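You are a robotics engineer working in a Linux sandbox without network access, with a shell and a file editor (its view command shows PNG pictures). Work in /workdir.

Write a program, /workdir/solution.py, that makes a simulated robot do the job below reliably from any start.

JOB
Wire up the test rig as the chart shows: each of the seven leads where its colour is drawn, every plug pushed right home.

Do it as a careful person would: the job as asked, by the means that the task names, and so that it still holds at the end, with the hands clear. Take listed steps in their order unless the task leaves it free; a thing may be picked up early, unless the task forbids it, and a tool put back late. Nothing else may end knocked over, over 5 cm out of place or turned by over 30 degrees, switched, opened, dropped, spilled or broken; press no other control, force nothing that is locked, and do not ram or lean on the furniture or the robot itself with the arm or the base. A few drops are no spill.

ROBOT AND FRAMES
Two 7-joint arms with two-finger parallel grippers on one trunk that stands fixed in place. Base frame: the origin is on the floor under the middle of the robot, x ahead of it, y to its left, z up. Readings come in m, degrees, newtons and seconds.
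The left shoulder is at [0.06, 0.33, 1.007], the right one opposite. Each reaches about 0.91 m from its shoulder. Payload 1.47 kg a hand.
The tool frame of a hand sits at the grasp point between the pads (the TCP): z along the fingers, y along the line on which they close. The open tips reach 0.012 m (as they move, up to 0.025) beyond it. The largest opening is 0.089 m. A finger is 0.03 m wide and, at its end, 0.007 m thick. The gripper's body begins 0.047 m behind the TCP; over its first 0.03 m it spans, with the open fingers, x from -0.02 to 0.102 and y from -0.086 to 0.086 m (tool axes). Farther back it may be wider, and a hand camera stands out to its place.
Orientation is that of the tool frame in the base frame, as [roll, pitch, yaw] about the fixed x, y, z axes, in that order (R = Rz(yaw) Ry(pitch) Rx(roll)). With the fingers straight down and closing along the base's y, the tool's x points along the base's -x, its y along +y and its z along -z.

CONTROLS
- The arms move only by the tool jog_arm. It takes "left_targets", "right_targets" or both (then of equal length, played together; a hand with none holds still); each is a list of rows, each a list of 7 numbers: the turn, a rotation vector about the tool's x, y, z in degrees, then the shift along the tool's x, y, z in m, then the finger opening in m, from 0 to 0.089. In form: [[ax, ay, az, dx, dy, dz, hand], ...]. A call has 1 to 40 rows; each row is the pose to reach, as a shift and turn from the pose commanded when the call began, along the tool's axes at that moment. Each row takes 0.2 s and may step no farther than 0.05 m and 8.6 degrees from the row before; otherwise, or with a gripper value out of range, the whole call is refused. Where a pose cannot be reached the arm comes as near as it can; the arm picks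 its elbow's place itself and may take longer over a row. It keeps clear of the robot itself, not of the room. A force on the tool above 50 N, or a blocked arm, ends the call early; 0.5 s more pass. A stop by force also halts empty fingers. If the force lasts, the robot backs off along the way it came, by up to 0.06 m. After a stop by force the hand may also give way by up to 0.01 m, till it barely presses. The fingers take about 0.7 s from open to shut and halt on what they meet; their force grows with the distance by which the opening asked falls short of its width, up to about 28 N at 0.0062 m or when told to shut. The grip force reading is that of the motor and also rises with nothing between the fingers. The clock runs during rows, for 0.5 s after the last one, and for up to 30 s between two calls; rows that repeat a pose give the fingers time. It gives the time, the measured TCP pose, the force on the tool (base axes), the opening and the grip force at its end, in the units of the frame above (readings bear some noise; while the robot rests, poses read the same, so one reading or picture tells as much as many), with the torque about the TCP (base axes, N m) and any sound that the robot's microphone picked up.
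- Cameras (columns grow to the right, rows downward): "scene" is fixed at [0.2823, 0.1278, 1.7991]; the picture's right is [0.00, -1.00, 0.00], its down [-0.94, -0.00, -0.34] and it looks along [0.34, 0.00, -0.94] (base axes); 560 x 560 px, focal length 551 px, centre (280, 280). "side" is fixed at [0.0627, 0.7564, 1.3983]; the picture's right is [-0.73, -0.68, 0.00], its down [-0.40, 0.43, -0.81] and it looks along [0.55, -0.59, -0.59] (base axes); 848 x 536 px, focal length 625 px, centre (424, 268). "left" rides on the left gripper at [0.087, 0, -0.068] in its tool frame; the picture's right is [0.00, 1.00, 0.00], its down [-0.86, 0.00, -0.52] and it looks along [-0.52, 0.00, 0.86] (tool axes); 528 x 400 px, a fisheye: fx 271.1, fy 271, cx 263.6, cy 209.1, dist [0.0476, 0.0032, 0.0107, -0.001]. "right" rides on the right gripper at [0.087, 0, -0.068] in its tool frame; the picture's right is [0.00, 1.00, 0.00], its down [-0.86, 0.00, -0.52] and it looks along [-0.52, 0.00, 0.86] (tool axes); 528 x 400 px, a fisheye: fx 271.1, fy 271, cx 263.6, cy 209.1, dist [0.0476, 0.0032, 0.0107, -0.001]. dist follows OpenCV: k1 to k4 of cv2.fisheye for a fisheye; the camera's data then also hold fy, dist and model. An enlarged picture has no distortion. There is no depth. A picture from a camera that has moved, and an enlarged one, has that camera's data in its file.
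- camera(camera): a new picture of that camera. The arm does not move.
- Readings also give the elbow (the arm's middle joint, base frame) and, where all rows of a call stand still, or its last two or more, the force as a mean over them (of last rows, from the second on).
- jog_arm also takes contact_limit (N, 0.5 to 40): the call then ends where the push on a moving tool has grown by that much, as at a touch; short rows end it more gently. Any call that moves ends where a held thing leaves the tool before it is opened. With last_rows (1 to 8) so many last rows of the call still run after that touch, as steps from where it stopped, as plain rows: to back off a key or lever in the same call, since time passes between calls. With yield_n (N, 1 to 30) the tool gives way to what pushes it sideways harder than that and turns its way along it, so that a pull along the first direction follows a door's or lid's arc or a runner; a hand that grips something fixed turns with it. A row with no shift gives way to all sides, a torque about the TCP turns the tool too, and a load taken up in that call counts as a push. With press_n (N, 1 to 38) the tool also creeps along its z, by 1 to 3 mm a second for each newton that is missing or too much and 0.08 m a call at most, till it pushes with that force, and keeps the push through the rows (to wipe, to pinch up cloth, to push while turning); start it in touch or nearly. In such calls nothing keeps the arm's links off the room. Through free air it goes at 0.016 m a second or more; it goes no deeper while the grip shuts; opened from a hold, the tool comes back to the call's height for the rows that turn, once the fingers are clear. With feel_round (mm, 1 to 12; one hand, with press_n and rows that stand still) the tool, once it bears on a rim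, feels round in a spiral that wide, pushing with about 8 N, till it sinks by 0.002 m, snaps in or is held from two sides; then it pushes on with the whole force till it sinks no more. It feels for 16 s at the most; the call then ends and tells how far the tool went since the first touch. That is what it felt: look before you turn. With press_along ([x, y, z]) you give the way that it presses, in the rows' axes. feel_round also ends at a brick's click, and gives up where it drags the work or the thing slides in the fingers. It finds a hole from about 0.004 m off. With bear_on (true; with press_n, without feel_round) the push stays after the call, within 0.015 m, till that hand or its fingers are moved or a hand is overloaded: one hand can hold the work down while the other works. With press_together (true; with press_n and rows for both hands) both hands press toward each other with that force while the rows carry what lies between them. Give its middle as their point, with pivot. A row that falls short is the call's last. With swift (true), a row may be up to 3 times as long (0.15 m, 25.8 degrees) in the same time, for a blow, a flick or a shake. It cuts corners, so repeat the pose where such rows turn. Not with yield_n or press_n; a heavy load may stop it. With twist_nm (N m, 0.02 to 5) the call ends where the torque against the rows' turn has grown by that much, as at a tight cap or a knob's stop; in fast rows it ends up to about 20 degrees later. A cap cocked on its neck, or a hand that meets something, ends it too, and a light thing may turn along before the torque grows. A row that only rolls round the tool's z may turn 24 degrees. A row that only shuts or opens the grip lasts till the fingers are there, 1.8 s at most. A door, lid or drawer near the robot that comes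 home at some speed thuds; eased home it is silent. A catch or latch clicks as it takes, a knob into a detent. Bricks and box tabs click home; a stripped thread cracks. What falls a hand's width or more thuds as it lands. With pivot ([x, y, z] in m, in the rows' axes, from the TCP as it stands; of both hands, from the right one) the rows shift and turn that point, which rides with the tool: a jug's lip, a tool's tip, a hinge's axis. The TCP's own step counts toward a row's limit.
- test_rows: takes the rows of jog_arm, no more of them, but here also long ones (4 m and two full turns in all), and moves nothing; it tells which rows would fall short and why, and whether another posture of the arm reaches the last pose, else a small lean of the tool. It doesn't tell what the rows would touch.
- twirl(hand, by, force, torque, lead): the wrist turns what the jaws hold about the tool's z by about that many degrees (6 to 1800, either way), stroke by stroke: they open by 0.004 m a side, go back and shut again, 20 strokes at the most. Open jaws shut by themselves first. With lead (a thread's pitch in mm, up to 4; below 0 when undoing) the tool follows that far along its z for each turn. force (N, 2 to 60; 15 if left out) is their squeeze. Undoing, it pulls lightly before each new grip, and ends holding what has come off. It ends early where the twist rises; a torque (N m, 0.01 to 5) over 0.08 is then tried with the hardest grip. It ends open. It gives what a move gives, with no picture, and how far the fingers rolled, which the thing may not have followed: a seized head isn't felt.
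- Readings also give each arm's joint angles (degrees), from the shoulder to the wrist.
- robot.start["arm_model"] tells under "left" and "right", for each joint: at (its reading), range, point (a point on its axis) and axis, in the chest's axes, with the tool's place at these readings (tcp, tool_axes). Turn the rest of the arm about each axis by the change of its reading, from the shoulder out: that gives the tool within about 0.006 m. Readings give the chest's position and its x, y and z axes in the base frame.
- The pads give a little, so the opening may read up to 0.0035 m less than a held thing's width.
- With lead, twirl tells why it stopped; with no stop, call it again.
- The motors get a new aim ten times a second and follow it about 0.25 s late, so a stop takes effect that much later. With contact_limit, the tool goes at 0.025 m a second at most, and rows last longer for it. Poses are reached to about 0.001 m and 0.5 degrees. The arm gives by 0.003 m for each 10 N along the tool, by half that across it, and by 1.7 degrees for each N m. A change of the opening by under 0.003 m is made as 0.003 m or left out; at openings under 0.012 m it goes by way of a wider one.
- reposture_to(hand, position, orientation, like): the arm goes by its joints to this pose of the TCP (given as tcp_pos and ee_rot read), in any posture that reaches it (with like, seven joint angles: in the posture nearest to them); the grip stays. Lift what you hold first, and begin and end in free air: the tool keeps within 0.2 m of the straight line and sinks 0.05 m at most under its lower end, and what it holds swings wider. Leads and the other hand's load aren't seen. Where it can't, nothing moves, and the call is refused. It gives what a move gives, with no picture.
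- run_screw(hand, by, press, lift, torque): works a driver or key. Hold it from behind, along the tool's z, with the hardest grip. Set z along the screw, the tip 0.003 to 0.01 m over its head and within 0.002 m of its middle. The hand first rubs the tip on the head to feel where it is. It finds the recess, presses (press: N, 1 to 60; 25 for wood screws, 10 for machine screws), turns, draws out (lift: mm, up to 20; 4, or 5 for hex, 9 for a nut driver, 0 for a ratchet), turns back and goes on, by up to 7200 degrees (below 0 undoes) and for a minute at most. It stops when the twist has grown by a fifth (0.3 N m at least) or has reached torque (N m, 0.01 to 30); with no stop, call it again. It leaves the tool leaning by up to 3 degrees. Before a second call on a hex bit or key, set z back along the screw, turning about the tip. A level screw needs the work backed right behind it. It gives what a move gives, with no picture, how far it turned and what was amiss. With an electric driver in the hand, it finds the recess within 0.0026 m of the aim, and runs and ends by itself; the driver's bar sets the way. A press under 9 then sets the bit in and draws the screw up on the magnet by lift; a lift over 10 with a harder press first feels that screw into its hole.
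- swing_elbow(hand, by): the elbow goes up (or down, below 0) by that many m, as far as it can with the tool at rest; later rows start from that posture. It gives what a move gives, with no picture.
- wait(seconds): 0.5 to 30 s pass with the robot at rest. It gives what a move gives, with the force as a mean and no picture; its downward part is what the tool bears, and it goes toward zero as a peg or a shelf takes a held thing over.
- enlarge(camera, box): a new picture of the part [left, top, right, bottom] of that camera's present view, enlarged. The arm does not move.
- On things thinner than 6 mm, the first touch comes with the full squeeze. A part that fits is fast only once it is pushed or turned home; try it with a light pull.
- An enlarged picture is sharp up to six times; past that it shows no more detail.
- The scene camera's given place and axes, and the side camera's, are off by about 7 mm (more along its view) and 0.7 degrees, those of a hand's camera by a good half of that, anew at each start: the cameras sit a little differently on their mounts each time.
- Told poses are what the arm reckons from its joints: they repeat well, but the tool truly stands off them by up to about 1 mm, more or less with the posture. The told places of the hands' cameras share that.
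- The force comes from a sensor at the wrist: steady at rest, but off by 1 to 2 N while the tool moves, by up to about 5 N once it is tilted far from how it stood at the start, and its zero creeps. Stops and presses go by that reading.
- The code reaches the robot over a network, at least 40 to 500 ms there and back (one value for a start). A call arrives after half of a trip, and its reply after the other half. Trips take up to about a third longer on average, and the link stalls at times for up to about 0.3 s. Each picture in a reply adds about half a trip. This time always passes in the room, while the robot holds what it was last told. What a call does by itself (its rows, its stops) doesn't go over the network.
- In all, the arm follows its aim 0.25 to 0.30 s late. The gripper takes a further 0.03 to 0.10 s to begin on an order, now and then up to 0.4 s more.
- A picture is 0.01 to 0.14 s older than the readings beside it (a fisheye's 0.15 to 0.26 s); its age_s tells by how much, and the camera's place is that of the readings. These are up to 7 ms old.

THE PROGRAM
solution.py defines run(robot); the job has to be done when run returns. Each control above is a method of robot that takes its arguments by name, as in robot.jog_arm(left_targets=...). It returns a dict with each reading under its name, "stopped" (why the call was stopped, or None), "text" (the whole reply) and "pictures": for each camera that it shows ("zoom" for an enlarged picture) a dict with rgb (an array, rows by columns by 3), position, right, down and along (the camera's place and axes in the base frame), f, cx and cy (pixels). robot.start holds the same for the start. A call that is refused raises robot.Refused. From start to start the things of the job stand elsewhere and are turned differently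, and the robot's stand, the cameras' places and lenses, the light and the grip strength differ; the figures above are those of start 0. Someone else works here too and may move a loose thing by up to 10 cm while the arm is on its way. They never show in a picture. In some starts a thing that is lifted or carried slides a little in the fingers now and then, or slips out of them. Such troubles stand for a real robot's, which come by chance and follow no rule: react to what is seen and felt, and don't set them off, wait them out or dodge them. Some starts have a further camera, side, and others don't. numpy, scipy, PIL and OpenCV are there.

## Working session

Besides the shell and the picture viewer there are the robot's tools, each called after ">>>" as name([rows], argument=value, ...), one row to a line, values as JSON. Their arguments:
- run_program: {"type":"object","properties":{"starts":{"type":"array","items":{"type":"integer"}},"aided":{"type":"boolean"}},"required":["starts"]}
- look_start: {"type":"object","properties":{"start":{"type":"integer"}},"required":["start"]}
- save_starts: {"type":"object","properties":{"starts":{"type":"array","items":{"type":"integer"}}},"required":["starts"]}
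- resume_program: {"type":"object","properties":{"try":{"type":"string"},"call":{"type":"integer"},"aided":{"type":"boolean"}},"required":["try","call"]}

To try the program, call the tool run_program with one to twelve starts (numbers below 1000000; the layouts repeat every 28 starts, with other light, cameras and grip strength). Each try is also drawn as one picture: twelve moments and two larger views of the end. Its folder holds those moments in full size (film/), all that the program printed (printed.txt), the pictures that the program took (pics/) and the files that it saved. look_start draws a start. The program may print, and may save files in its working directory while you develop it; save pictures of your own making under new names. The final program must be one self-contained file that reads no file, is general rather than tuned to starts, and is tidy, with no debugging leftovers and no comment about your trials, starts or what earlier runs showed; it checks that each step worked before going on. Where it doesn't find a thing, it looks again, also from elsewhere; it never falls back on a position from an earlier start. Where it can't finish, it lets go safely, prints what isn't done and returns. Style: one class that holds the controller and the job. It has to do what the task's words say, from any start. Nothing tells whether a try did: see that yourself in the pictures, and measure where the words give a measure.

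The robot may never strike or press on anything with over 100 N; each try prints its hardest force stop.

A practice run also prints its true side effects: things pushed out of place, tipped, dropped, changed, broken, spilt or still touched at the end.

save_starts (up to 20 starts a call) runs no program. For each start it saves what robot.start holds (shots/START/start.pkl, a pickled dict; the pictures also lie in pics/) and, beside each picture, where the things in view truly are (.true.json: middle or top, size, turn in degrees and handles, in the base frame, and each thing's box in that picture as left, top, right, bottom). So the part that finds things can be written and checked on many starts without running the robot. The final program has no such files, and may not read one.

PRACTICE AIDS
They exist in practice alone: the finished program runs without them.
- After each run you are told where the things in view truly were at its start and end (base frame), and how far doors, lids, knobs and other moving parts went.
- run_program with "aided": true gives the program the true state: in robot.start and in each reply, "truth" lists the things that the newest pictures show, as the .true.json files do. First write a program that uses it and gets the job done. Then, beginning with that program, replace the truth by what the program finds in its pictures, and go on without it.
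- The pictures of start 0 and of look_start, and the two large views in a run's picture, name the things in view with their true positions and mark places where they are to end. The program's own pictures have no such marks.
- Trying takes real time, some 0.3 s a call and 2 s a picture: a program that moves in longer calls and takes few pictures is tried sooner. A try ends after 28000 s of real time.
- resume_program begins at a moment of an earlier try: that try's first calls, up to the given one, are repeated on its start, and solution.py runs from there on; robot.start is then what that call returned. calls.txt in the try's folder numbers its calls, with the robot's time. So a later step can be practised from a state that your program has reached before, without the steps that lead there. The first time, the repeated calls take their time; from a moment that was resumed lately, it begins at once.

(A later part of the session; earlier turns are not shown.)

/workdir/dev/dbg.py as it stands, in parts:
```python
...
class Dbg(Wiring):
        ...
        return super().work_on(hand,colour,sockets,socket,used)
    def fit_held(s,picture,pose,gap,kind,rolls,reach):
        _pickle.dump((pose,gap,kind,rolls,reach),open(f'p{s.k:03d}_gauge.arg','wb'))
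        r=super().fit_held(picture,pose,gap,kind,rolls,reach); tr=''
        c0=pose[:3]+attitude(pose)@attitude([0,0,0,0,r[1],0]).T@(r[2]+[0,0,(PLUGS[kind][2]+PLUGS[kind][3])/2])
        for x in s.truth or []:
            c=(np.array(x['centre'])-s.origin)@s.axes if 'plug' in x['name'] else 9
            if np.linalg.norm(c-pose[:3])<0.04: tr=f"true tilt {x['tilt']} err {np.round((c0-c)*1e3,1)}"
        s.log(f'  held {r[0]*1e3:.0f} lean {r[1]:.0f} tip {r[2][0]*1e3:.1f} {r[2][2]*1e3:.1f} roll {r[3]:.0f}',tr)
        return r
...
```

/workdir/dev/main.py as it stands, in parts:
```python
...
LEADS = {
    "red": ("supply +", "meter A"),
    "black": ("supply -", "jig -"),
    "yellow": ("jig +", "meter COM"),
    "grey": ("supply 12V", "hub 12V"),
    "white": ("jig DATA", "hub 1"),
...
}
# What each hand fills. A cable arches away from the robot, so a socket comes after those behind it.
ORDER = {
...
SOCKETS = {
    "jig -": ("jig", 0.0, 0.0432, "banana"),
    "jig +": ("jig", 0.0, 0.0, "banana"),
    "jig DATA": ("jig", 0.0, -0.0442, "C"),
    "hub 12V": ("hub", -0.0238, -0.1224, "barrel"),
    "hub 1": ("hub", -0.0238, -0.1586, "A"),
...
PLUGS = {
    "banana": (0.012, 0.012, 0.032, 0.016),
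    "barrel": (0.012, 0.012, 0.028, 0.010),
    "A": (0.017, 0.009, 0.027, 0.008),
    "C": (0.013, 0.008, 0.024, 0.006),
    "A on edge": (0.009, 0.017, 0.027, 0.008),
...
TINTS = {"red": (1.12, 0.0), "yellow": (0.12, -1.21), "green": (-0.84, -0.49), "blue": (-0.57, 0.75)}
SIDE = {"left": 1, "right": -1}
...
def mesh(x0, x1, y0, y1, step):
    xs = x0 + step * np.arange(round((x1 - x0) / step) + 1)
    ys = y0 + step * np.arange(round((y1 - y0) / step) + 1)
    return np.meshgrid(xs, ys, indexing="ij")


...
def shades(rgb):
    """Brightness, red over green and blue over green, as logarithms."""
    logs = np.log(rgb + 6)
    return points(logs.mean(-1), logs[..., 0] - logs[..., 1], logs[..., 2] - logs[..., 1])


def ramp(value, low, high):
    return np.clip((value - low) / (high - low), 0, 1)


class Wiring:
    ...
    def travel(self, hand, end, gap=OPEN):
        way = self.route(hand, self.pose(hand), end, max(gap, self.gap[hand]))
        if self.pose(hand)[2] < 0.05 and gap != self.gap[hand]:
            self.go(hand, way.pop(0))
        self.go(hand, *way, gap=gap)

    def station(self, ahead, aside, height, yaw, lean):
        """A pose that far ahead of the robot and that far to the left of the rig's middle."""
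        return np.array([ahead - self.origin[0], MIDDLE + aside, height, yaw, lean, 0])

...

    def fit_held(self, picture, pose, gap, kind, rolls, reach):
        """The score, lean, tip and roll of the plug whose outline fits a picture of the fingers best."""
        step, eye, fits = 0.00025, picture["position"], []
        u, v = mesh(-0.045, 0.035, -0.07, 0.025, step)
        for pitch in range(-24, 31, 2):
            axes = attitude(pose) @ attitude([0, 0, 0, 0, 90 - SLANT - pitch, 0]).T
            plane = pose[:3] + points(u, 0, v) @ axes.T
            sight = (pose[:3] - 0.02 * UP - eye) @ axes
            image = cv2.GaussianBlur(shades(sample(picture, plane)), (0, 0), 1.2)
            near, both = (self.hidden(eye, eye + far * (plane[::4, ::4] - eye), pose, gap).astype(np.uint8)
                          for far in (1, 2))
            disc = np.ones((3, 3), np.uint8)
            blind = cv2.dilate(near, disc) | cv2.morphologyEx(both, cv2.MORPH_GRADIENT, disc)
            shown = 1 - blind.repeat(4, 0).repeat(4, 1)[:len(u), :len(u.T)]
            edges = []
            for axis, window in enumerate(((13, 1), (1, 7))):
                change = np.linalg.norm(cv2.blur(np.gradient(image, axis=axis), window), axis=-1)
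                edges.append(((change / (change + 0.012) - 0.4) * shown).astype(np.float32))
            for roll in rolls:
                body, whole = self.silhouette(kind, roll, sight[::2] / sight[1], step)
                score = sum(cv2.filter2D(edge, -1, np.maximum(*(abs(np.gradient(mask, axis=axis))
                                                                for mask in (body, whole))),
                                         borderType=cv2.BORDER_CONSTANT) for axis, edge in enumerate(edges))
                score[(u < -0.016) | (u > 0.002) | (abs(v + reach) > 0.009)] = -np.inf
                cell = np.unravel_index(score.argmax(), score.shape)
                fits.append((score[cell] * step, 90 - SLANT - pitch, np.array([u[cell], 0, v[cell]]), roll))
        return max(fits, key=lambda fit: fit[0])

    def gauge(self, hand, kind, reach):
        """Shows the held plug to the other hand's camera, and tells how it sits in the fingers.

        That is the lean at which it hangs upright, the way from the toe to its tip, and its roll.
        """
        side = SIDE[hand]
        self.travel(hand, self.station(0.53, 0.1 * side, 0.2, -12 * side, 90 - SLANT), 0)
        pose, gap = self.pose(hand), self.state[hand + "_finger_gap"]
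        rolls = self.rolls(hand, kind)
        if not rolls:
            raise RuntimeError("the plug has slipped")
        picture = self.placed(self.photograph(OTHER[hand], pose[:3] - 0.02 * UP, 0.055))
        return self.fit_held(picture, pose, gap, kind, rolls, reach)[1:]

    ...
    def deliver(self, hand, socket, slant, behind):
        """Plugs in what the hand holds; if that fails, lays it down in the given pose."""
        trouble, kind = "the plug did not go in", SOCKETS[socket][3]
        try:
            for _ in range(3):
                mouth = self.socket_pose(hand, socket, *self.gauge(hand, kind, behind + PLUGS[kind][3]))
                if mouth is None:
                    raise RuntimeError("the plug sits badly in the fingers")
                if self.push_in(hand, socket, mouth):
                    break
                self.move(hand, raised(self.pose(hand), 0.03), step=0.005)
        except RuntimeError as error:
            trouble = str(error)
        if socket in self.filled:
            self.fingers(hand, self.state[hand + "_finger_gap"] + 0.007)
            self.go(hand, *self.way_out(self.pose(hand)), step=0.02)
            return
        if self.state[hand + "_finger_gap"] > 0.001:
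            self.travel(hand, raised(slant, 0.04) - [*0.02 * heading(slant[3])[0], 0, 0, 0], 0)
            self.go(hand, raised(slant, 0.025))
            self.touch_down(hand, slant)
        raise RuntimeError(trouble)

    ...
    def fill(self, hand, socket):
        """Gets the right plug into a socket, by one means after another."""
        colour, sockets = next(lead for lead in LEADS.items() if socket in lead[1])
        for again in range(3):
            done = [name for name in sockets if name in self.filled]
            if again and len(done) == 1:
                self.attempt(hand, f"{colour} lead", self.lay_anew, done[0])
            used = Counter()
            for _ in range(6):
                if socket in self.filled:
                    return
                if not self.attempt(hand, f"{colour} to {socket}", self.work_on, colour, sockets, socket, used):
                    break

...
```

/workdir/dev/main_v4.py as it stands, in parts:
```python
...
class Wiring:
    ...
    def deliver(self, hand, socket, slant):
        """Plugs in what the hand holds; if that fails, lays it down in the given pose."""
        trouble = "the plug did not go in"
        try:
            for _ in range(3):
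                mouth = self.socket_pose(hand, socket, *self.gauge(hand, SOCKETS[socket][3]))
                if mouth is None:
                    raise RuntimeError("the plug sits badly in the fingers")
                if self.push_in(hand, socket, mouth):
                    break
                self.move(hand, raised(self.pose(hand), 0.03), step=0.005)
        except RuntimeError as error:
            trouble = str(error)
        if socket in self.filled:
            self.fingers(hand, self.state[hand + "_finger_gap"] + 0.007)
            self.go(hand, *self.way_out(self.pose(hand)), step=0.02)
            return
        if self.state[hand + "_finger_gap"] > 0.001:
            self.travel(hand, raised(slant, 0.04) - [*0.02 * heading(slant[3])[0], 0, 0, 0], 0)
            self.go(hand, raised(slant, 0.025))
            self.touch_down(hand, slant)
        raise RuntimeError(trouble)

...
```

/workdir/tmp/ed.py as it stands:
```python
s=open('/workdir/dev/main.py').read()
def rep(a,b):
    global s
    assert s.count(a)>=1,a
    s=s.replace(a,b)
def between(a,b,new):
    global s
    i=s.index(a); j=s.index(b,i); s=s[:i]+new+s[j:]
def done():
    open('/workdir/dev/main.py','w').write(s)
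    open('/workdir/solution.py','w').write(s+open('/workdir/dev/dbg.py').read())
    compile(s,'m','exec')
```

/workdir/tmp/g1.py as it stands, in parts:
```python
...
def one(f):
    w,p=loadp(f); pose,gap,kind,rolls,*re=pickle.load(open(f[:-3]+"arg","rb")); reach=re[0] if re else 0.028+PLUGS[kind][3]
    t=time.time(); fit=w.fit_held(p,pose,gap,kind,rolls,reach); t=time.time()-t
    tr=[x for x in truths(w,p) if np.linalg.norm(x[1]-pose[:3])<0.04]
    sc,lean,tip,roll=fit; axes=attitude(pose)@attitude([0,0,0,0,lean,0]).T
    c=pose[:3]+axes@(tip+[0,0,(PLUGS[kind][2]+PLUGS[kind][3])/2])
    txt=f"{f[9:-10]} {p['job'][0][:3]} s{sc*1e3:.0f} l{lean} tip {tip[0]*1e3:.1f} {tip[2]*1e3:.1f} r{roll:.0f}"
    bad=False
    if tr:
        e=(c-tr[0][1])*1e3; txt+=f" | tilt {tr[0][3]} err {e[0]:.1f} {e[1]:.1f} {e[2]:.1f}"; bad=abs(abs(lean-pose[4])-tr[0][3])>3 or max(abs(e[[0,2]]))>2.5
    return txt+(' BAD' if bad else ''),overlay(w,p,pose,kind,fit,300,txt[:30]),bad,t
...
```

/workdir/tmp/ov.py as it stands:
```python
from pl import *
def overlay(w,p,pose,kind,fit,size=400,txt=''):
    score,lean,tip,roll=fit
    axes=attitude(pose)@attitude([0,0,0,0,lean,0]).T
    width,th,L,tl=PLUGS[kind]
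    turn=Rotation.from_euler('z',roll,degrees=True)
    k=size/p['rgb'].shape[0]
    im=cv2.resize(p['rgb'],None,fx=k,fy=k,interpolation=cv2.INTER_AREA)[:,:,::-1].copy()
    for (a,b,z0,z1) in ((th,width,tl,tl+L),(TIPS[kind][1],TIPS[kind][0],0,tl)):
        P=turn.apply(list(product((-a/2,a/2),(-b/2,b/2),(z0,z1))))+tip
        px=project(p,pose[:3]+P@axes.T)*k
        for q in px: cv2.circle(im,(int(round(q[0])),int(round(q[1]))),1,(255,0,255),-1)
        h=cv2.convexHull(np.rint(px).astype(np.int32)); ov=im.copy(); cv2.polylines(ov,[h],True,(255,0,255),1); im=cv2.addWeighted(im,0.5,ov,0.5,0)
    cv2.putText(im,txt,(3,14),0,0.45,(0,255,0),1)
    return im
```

```bash
cd /workdir && cat > tmp/e2.py <<'EOF'
import sys; sys.path.insert(0,'tmp')
from ed import *
rep('def fit_held(self, picture, pose, gap, kind, rolls, reach):','def fit_held(self, picture, pose, gap, colour, kind, rolls, reach):')
rep('''        u, v = mesh(-0.045, 0.035, -0.07, 0.025, step)
''','''        u, v = mesh(-0.036, 0.022, -reach - 0.013, 0.025, step)
        table = np.median(shades(picture["rgb"][len(picture["rgb"]) // 2::4, ::4].astype(float)), axis=(0, 1))
        wanted = np.array(TINTS.get(colour, (-0.07, 0.15)))
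''')
rep('''            edges = []
''','''            light, tint = image[..., 0] - table[0], image[..., 1:] - table[1:]
            like = ramp(np.linalg.norm(tint - wanted, axis=-1) / (0.2 + 0.45 * np.linalg.norm(wanted)), 1, 0.5)
            unlike = ((1 - like * (ramp(light, -0.3, -0.7) if colour == "black" else 1)) * shown).astype(np.float32)
            edges = []
''')
rep('''                score[(u < -0.016)''','''                score -= cv2.filter2D(unlike, -1, body * step / 0.006, borderType=cv2.BORDER_CONSTANT)
                score[(u < -0.016)''')
rep('def gauge(self, hand, kind, reach):','def gauge(self, hand, socket, behind):')
rep('''        side = SIDE[hand]
        self.travel(hand, self.station(0.53, 0.1''','''        side, kind = SIDE[hand], SOCKETS[socket][3]
        self.travel(hand, self.station(0.53, 0.1''')
rep('return self.fit_held(picture, pose, gap, kind, rolls, reach)[1:]','return self.fit_held(picture, pose, gap, COLOURS[socket], kind, rolls, behind + PLUGS[kind][3])[1:]')
rep('''trouble, kind = "the plug did not go in", SOCKETS[socket][3]''','''trouble = "the plug did not go in"''')
rep('self.gauge(hand, kind, behind + PLUGS[kind][3])','self.gauge(hand, socket, behind)')
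rep('''# What each hand fills.''','''COLOURS = {socket: colour for colour, sockets in LEADS.items() for socket in sockets}
# What each hand fills.''')
rep('''        colour, sockets = next(lead for lead in LEADS.items() if socket in lead[1])
''','''        colour = COLOURS[socket]
        sockets = LEADS[colour]
''')
done()
d=open('dev/dbg.py').read()
d=d.replace("def fit_held(s,picture,pose,gap,kind,","def fit_held(s,picture,pose,gap,colour,kind,").replace("super().fit_held(picture,pose,gap,kind,","super().fit_held(picture,pose,gap,colour,kind,")
open('dev/dbg.py','w').write(d)
EOF
python tmp/e2.py && sed -i 's/w.fit_held(p,pose,gap,kind,/w.fit_held(p,pose,gap,p["job"][0],kind,/' tmp/g1.py && python tmp/g1.py 'runs/023_start*/p*_gauge.pkl' > tmp/o.txt; grep -E 'BAD|whi|bad' tmp/o.txt| cut -c1-150; grep start5 tmp/o.txt | cut -c8-
```

```text
start3/p012 bla s26 l84.0 tip -9.0 -52.2 r0 | tilt 1 err -13.4 3.0 -2.9 BAD
start3/p035 red s34 l64.0 tip -6.7 -43.5 r0 | tilt 1 err -2.1 0.1 0.4 BAD
start3/p064 whi s17 l60.0 tip -5.5 -31.0 r0 | tilt 2 err -1.5 -0.4 0.4
start3/p066 whi s16 l46.0 tip -6.2 -27.5 r0 | tilt 15 err -0.9 -0.2 0.1
start3/p068 whi s17 l40.0 tip -7.2 -25.8 r0 | tilt 19 err -1.9 -0.5 -0.3
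bad 2 of 42 time 2.7170073645455495
p011 bla s29 l58.0 tip -5.7 -43.2 r0 | tilt 0 err 0.8 0.6 -0.0
p018 bla s29 l56.0 tip -7.5 -43.2 r0 | tilt 3 err 0.5 0.1 -0.1
p023 red s33 l58.0 tip -6.0 -42.7 r0 | tilt 0 err 0.9 0.1 0.3
p034 red s34 l58.0 tip -6.2 -43.5 r0 | tilt 0 err 0.6 0.5 -0.3
p039 yel s31 l58.0 tip -6.0 -44.2 r0 | tilt 0 err 0.8 0.1 0.2
p044 yel s35 l60.0 tip -5.5 -47.2 r0 | tilt 1 err 0.7 -0.1 -0.3
p049 gre s32 l60.0 tip -5.5 -37.5 r0 | tilt 1 err 0.9 -0.4 -0.3
p064 gre s32 l58.0 tip -11.5 -40.0 r0 | tilt 1 err 0.3 -0.1 -0.5
p074 gre s32 l54.0 tip -7.0 -30.7 r0 | tilt 4 err 0.6 1.8 -0.1
p076 gre s29 l54.0 tip -14.0 -33.5 r0 | tilt 5 err 1.0 -0.1 -0.5
p078 gre s31 l54.0 tip -13.7 -33.5 r0 | tilt 5 err 0.5 0.5 -0.7
p084 gre s31 l58.0 tip -12.5 -39.7 r0 | tilt 1 err 0.8 -0.1 -0.2
```

```bash
cd /workdir && cat > tmp/e2.py <<'EOF'
import sys; sys.path.insert(0,'tmp')
from ed import *
rep('fits.append((score[cell] * step, 90','fits.append((score[cell] * step - 0.00015 * abs(pitch), 90')
done()
EOF
python tmp/e2.py
```

```text
(no output)
```

>>> run_program(starts=[1,2,3,5,9,10,11,12], aided=true)

```text
start 1: the program ran to its end; ended at 1393 s after 822 calls; force stops 0; side effects: tr white lead a is still touched; picture: runs/035_start1/film.png
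truly, at the start (base frame, m): black lead middle [0.607, 0.377, 0.753]; black plug middle [0.479, 0.355, 0.756], turned -73.0 degrees; black plug middle [0.489, 0.323, 0.756], turned -73.0 degrees; red lead middle [0.678, 0.469, 0.754]; red plug middle [0.549, 0.458, 0.756], turned -79.0 degrees; red plug middle [0.556, 0.425, 0.756], turned -78.0 degrees; yellow lead middle [0.572, 0.465, 0.753]; yellow plug middle [0.443, 0.46, 0.756], turned -80.0 degrees; yellow plug middle [0.448, 0.427, 0.756], turned -80.0 degrees; grey lead middle [0.695, 0.613, 0.753]; grey plug middle [0.57, 0.6, 0.756], turned -76.0 degrees; grey plug middle [0.578, 0.567, 0.756], turned -76.0 degrees; white lead middle [0.594, -0.075, 0.752]; white plug middle [0.47, -0.055, 0.754], turned -91.0 degrees; white plug middle [0.469, -0.089, 0.754], turned -91.0 degrees; blue lead middle [0.616, -0.158, 0.752]
truly, at the end (base frame, m): black lead middle [0.62, 0.293, 0.838]; black plug middle [0.617, 0.243, 0.829], turned -89.0 degrees; black plug middle [0.517, 0.275, 0.795], turned -1.0 degrees; red lead middle [0.681, 0.216, 0.875]; red plug middle [0.617, 0.157, 0.803], turned 89.0 degrees; red plug middle [0.617, 0.278, 0.829], turned -90.0 degrees; yellow lead middle [0.612, 0.204, 0.878]; yellow plug middle [0.617, 0.119, 0.803], turned -179.0 degrees; yellow plug middle [0.517, 0.232, 0.795], turned -89.0 degrees; grey lead middle [0.544, 0.219, 0.862]; grey plug middle [0.493, 0.11, 0.794], turned 179.0 degrees; grey plug middle [0.617, 0.208, 0.831], turned -90.0 degrees; white lead middle [0.547, 0.007, 0.799]; white plug middle [0.494, 0.076, 0.802], turned 91.0 degrees; white plug middle [0.44, -0.06, 0.758], turned 141.0 degrees; blue lead middle [0.616, -0.158, 0.752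]
            ^^^^^^^^^^^^^^^^^^^^^^^^^^
KeyError: 'time cap'

start 2: the program ran to its end; ended at 1491 s after 857 calls; force stops 0; side effects: none; picture: runs/035_start2/film.png
truly, at the start (base frame, m): black lead middle [0.762, 0.334, 0.754]; black plug middle [0.634, 0.315, 0.756], turned -74.0 degrees; black plug middle [0.644, 0.282, 0.756], turned -74.0 degrees; red lead middle [0.664, 0.348, 0.757]; red plug middle [0.538, 0.371, 0.756], turned -95.0 degrees; red plug middle [0.535, 0.337, 0.756], turned -95.0 degrees; yellow lead middle [0.741, 0.401, 0.753]; yellow plug middle [0.621, 0.45, 0.756], turned -104.0 degrees; yellow plug middle [0.613, 0.417, 0.756], turned -104.0 degrees; grey lead middle [0.745, 0.547, 0.753]; grey plug middle [0.62, 0.531, 0.756], turned -75.0 degrees; grey plug middle [0.629, 0.498, 0.756], turned -75.0 degrees; white lead middle [0.731, -0.154, 0.752]; white plug middle [0.622, -0.091, 0.754], turned -112.0 degrees; white plug middle [0.609, -0.123, 0.754], turned -112.0 degrees; blue lead middle [0.641, -0.09, 0.759]
truly, at the end (base frame, m): black lead middle [0.696, 0.234, 0.835]; black plug middle [0.717, 0.194, 0.838], turned 47.0 degrees; black plug middle [0.617, 0.225, 0.795], turned -179.0 degrees; red lead middle [0.747, 0.163, 0.854]; red plug middle [0.717, 0.107, 0.803], turned 89.0 degrees; red plug middle [0.717, 0.228, 0.83], turned -28.0 degrees; yellow lead middle [0.706, 0.155, 0.88]; yellow plug middle [0.717, 0.069, 0.803], turned -1.0 degrees; yellow plug middle [0.617, 0.182, 0.795], turned -90.0 degrees; grey lead middle [0.636, 0.162, 0.854]; grey plug middle [0.716, 0.158, 0.831], turned -90.0 degrees; grey plug middle [0.593, 0.06, 0.794], turned -1.0 degrees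; white lead middle [0.694, -0.192, 0.755]; white plug middle [0.62, -0.089, 0.754], turned -122.0 degrees; white plug middle [0.567, -0.164, 0.756], turned -102.0 degrees; blue lead middle [0.641, -0.091, 0.758]
            ^^^^^^^^^^^^^^^^^^^^^^^^^^
KeyError: 'time cap'

start 3: the program ran to its end; ended at 1393 s after 829 calls; force stops 0; side effects: tr green lead a is still touched; tr blue lead is still touched; picture: runs/035_start3/film.png
truly, at the start (base frame, m): black lead middle [0.647, 0.22, 0.753]; black plug middle [0.518, 0.205, 0.756], turned -76.0 degrees; black plug middle [0.527, 0.172, 0.756], turned -76.0 degrees; red lead middle [0.627, 0.261, 0.753]; red plug middle [0.518, 0.29, 0.756], turned -122.0 degrees; red plug middle [0.5, 0.261, 0.756], turned -122.0 degrees; yellow lead middle [0.546, 0.354, 0.753]; yellow plug middle [0.419, 0.377, 0.756], turned -93.0 degrees; yellow plug middle [0.418, 0.343, 0.756], turned -93.0 degrees; grey lead middle [0.635, 0.481, 0.753]; grey plug middle [0.51, 0.455, 0.756], turned -64.0 degrees; grey plug middle [0.525, 0.425, 0.756], turned -64.0 degrees; white lead middle [0.592, -0.204, 0.752]; white plug middle [0.466, -0.22, 0.754], turned -62.0 degrees; white plug middle [0.482, -0.25, 0.754], turned -62.0 degrees; blue lead middle [0.455, -0.228, 0.757]
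truly, at the end (base frame, m): black lead middle [0.567, 0.148, 0.835]; black plug middle [0.567, 0.093, 0.829], turned -90.0 degrees; black plug middle [0.467, 0.125, 0.795], turned 0.0 degrees; red lead middle [0.629, 0.06, 0.848]; red plug middle [0.567, 0.007, 0.803], turned -91.0 degrees; red plug middle [0.567, 0.128, 0.829], turned -91.0 degrees; yellow lead middle [0.56, 0.068, 0.863]; yellow plug middle [0.567, -0.031, 0.803], turned -178.0 degrees; yellow plug middle [0.467, 0.082, 0.795], turned -91.0 degrees; grey lead middle [0.499, 0.055, 0.828]; grey plug middle [0.443, -0.04, 0.794], turned -180.0 degrees; grey plug middle [0.567, 0.058, 0.83], turned -91.0 degrees; white lead middle [0.504, -0.049, 0.806]; white plug middle [0.442, -0.076, 0.794], turned -90.0 degrees; white plug middle [0.467, 0.038, 0.795], turned -91.0 degrees; blue lead middle [0.461, -0.121, 0.788]
            ^^^^^^^^^^^^^^^^^^^^^^^^^^
KeyError: 'time cap'

start 5: the program ran to its end; ended at 1528 s after 853 calls; force stops 2, the hardest at 50 N; side effects: none; picture: runs/035_start5/film.png
truly, at the start (base frame, m): black lead middle [0.708, 0.189, 0.753]; black plug middle [0.58, 0.203, 0.756], turned -89.0 degrees; black plug middle [0.58, 0.169, 0.756], turned -89.0 degrees; red lead middle [0.625, 0.293, 0.753]; red plug middle [0.497, 0.3, 0.756], turned -84.0 degrees; red plug middle [0.501, 0.266, 0.756], turned -84.0 degrees; yellow lead middle [0.707, 0.308, 0.753]; yellow plug middle [0.581, 0.338, 0.756], turned -95.0 degrees; yellow plug middle [0.578, 0.304, 0.756], turned -95.0 degrees; grey lead middle [0.71, 0.433, 0.753]; grey plug middle [0.584, 0.429, 0.756], turned -80.0 degrees; grey plug middle [0.59, 0.395, 0.756], turned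 -80.0 degrees; white lead middle [0.713, -0.193, 0.756]; white plug middle [0.587, -0.196, 0.754], turned -60.0 degrees; white plug middle [0.603, -0.226, 0.754], turned -60.0 degrees; blue lead middle [0.664, -0.255, 0.752]
truly, at the end (base frame, m): black lead middle [0.661, 0.159, 0.84]; black plug middle [0.667, 0.093, 0.829], turned -90.0 degrees; black plug middle [0.567, 0.125, 0.795], turned 1.0 degrees; red lead middle [0.692, 0.081, 0.856]; red plug middle [0.667, 0.007, 0.803], turned 91.0 degrees; red plug middle [0.667, 0.128, 0.829], turned -90.0 degrees; yellow lead middle [0.659, 0.063, 0.877]; yellow plug middle [0.667, -0.031, 0.803], turned -91.0 degrees; yellow plug middle [0.567, 0.082, 0.795], turned -91.0 degrees; grey lead middle [0.601, 0.073, 0.86]; grey plug middle [0.543, -0.04, 0.794], turned -91.0 degrees; grey plug middle [0.667, 0.058, 0.83], turned -90.0 degrees; white lead middle [0.582, -0.317, 0.757]; white plug middle [0.573, -0.192, 0.754], turned -132.0 degrees; white plug middle [0.463, -0.264, 0.755], turned -85.0 degrees; blue lead middle [0.664, -0.254, 0.752]
            ^^^^^^^^^^^^^^^^^^^^^^^^^^
KeyError: 'time cap'

start 9: the program ran to its end; ended at 1496 s after 810 calls; force stops 2, the hardest at 50 N; side effects: none; picture: runs/035_start9/film.png
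truly, at the start (base frame, m): black lead middle [0.7, 0.3, 0.753]; black plug middle [0.575, 0.268, 0.756], turned -68.0 degrees; black plug middle [0.588, 0.236, 0.756], turned -68.0 degrees; red lead middle [0.632, 0.283, 0.756]; red plug middle [0.525, 0.349, 0.756], turned -124.0 degrees; red plug middle [0.506, 0.321, 0.756], turned -124.0 degrees; yellow lead middle [0.556, 0.374, 0.753]; yellow plug middle [0.434, 0.396, 0.756], turned -104.0 degrees; yellow plug middle [0.426, 0.363, 0.756], turned -104.0 degrees; grey lead middle [0.632, 0.465, 0.753]; grey plug middle [0.507, 0.486, 0.756], turned -92.0 degrees; grey plug middle [0.506, 0.452, 0.756], turned -92.0 degrees; white lead middle [0.686, -0.192, 0.752]; white plug middle [0.562, -0.177, 0.754], turned -89.0 degrees; white plug middle [0.562, -0.211, 0.754], turned -89.0 degrees; blue lead middle [0.558, -0.231, 0.752]
truly, at the end (base frame, m): black lead middle [0.604, 0.216, 0.858]; black plug middle [0.617, 0.143, 0.829], turned -90.0 degrees; black plug middle [0.517, 0.175, 0.795], turned 1.0 degrees; red lead middle [0.682, 0.117, 0.88]; red plug middle [0.617, 0.057, 0.803], turned -180.0 degrees; red plug middle [0.617, 0.178, 0.829], turned -91.0 degrees; yellow lead middle [0.609, 0.114, 0.879]; yellow plug middle [0.617, 0.019, 0.803], turned -89.0 degrees; yellow plug middle [0.517, 0.132, 0.795], turned -90.0 degrees; grey lead middle [0.544, 0.124, 0.855]; grey plug middle [0.493, 0.01, 0.794], turned -89.0 degrees; grey plug middle [0.617, 0.108, 0.83], turned -91.0 degrees; white lead middle [0.538, -0.261, 0.757]; white plug middle [0.481, -0.153, 0.755], turned 28.0 degrees; white plug middle [0.427, -0.245, 0.757], turned 124.0 degrees; blue lead middle [0.552, -0.242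, 0.752]
            ^^^^^^^^^^^^^^^^^^^^^^^^^^
KeyError: 'time cap'

start 10: the program ran to its end; ended at 1457 s after 814 calls; force stops 1, the hardest at 50 N; side effects: tr white lead a is still touched; picture: runs/035_start10/film.png
truly, at the start (base frame, m): black lead middle [0.745, 0.277, 0.753]; black plug middle [0.629, 0.22, 0.756], turned -57.0 degrees; black plug middle [0.648, 0.192, 0.756], turned -56.0 degrees; red lead middle [0.684, 0.237, 0.757]; red plug middle [0.577, 0.307, 0.756], turned -115.0 degrees; red plug middle [0.563, 0.277, 0.756], turned -115.0 degrees; yellow lead middle [0.638, 0.325, 0.753]; yellow plug middle [0.521, 0.379, 0.756], turned -107.0 degrees; yellow plug middle [0.51, 0.347, 0.756], turned -107.0 degrees; grey lead middle [0.712, 0.464, 0.753]; grey plug middle [0.586, 0.451, 0.756], turned -76.0 degrees; grey plug middle [0.594, 0.418, 0.756], turned -76.0 degrees; white lead middle [0.618, -0.236, 0.752]; white plug middle [0.499, -0.207, 0.754], turned -104.0 degrees; white plug middle [0.491, -0.24, 0.754], turned -104.0 degrees; blue lead middle [0.717, -0.277, 0.752]
truly, at the end (base frame, m): black lead middle [0.662, 0.153, 0.83]; black plug middle [0.667, 0.093, 0.829], turned -90.0 degrees; black plug middle [0.567, 0.125, 0.795], turned 1.0 degrees; red lead middle [0.7, 0.063, 0.855]; red plug middle [0.667, 0.007, 0.803], turned 90.0 degrees; red plug middle [0.667, 0.128, 0.829], turned -89.0 degrees; yellow lead middle [0.661, 0.06, 0.879]; yellow plug middle [0.667, -0.031, 0.803], turned -180.0 degrees; yellow plug middle [0.567, 0.082, 0.795], turned -90.0 degrees; grey lead middle [0.601, 0.069, 0.862]; grey plug middle [0.543, -0.04, 0.794], turned -180.0 degrees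; grey plug middle [0.666, 0.058, 0.831], turned -90.0 degrees; white lead middle [0.583, -0.246, 0.773]; white plug middle [0.505, -0.229, 0.793], turned -118.0 degrees; white plug middle [0.538, -0.217, 0.754], turned 177.0 degrees; blue lead middle [0.719, -0.278, 0.752]
            ^^^^^^^^^^^^^^^^^^^^^^^^^^
KeyError: 'time cap'

start 11: the program ran to its end; ended at 1537 s after 888 calls; force stops 0; side effects: none; picture: runs/035_start11/film.png
truly, at the start (base frame, m): black lead middle [0.72, 0.354, 0.753]; black plug middle [0.591, 0.352, 0.756], turned -82.0 degrees; black plug middle [0.596, 0.319, 0.756], turned -82.0 degrees; red lead middle [0.625, 0.41, 0.753]; red plug middle [0.499, 0.437, 0.756], turned -95.0 degrees; red plug middle [0.496, 0.404, 0.756], turned -95.0 degrees; yellow lead middle [0.644, 0.485, 0.753]; yellow plug middle [0.516, 0.505, 0.756], turned -91.0 degrees; yellow plug middle [0.516, 0.471, 0.756], turned -91.0 degrees; grey lead middle [0.724, 0.618, 0.753]; grey plug middle [0.603, 0.578, 0.756], turned -59.0 degrees; grey plug middle [0.62, 0.549, 0.756], turned -59.0 degrees; white lead middle [0.692, -0.041, 0.752]; white plug middle [0.565, -0.043, 0.754], turned -59.0 degrees; white plug middle [0.583, -0.071, 0.754], turned -59.0 degrees; blue lead middle [0.554, -0.083, 0.752]
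truly, at the end (base frame, m): black lead middle [0.664, 0.297, 0.825]; black plug middle [0.667, 0.243, 0.829], turned -89.0 degrees; black plug middle [0.567, 0.275, 0.795], turned -1.0 degrees; red lead middle [0.667, 0.234, 0.839]; red plug middle [0.667, 0.157, 0.803], turned 90.0 degrees; red plug middle [0.667, 0.278, 0.832], turned -91.0 degrees; yellow lead middle [0.664, 0.212, 0.872]; yellow plug middle [0.667, 0.119, 0.803], turned 180.0 degrees; yellow plug middle [0.567, 0.232, 0.795], turned -90.0 degrees; grey lead middle [0.609, 0.218, 0.863]; grey plug middle [0.543, 0.11, 0.794], turned 180.0 degrees; grey plug middle [0.667, 0.209, 0.831], turned -90.0 degrees; white lead middle [0.605, -0.003, 0.783]; white plug middle [0.542, 0.074, 0.794], turned -91.0 degrees; white plug middle [0.561, -0.141, 0.756], turned 89.0 degrees; blue lead middle [0.63, -0.049, 0.845]
            ^^^^^^^^^^^^^^^^^^^^^^^^^^
KeyError: 'time cap'

start 12: the program ran to its end; ended at 1325 s after 829 calls; force stops 0; side effects: tr white lead a is still touched; picture: runs/035_start12/film.png
truly, at the start (base frame, m): black lead middle [0.761, 0.266, 0.753]; black plug middle [0.634, 0.245, 0.756], turned -73.0 degrees; black plug middle [0.644, 0.213, 0.756], turned -74.0 degrees; red lead middle [0.675, 0.302, 0.753]; red plug middle [0.545, 0.312, 0.756], turned -86.0 degrees; red plug middle [0.548, 0.279, 0.756], turned -86.0 degrees; yellow lead middle [0.689, 0.359, 0.753]; yellow plug middle [0.562, 0.38, 0.756], turned -93.0 degrees; yellow plug middle [0.56, 0.346, 0.756], turned -93.0 degrees; grey lead middle [0.663, 0.46, 0.753]; grey plug middle [0.538, 0.478, 0.756], turned -90.0 degrees; grey plug middle [0.538, 0.444, 0.756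], turned -90.0 degrees; white lead middle [0.634, -0.188, 0.752]; white plug middle [0.518, -0.14, 0.754], turned -105.0 degrees; white plug middle [0.509, -0.173, 0.754], turned -105.0 degrees; blue lead middle [0.774, -0.276, 0.752]
truly, at the end (base frame, m): black lead middle [0.697, 0.177, 0.849]; black plug middle [0.716, 0.142, 0.837], turned 86.0 degrees; black plug middle [0.617, 0.175, 0.795], turned 91.0 degrees; red lead middle [0.707, 0.135, 0.84]; red plug middle [0.717, 0.057, 0.803], turned -180.0 degrees; red plug middle [0.717, 0.178, 0.83], turned -47.0 degrees; yellow lead middle [0.656, 0.06, 0.873]; yellow plug middle [0.717, 0.019, 0.803], turned 0.0 degrees; yellow plug middle [0.617, 0.132, 0.797], turned -90.0 degrees; grey lead middle [0.63, -0.047, 0.791]; grey plug middle [0.682, 0.072, 0.765], turned 123.0 degrees; grey plug middle [0.592, 0.01, 0.795], turned 89.0 degrees; white lead middle [0.654, -0.148, 0.773]; white plug middle [0.556, -0.229, 0.771], turned 143.0 degrees; white plug middle [0.579, -0.218, 0.757], turned 24.0 degrees; blue lead middle [0.774, -0.276, 0.752]
            ^^^^^^^^^^^^^^^^^^^^^^^^^^
KeyError: 'time cap'
```

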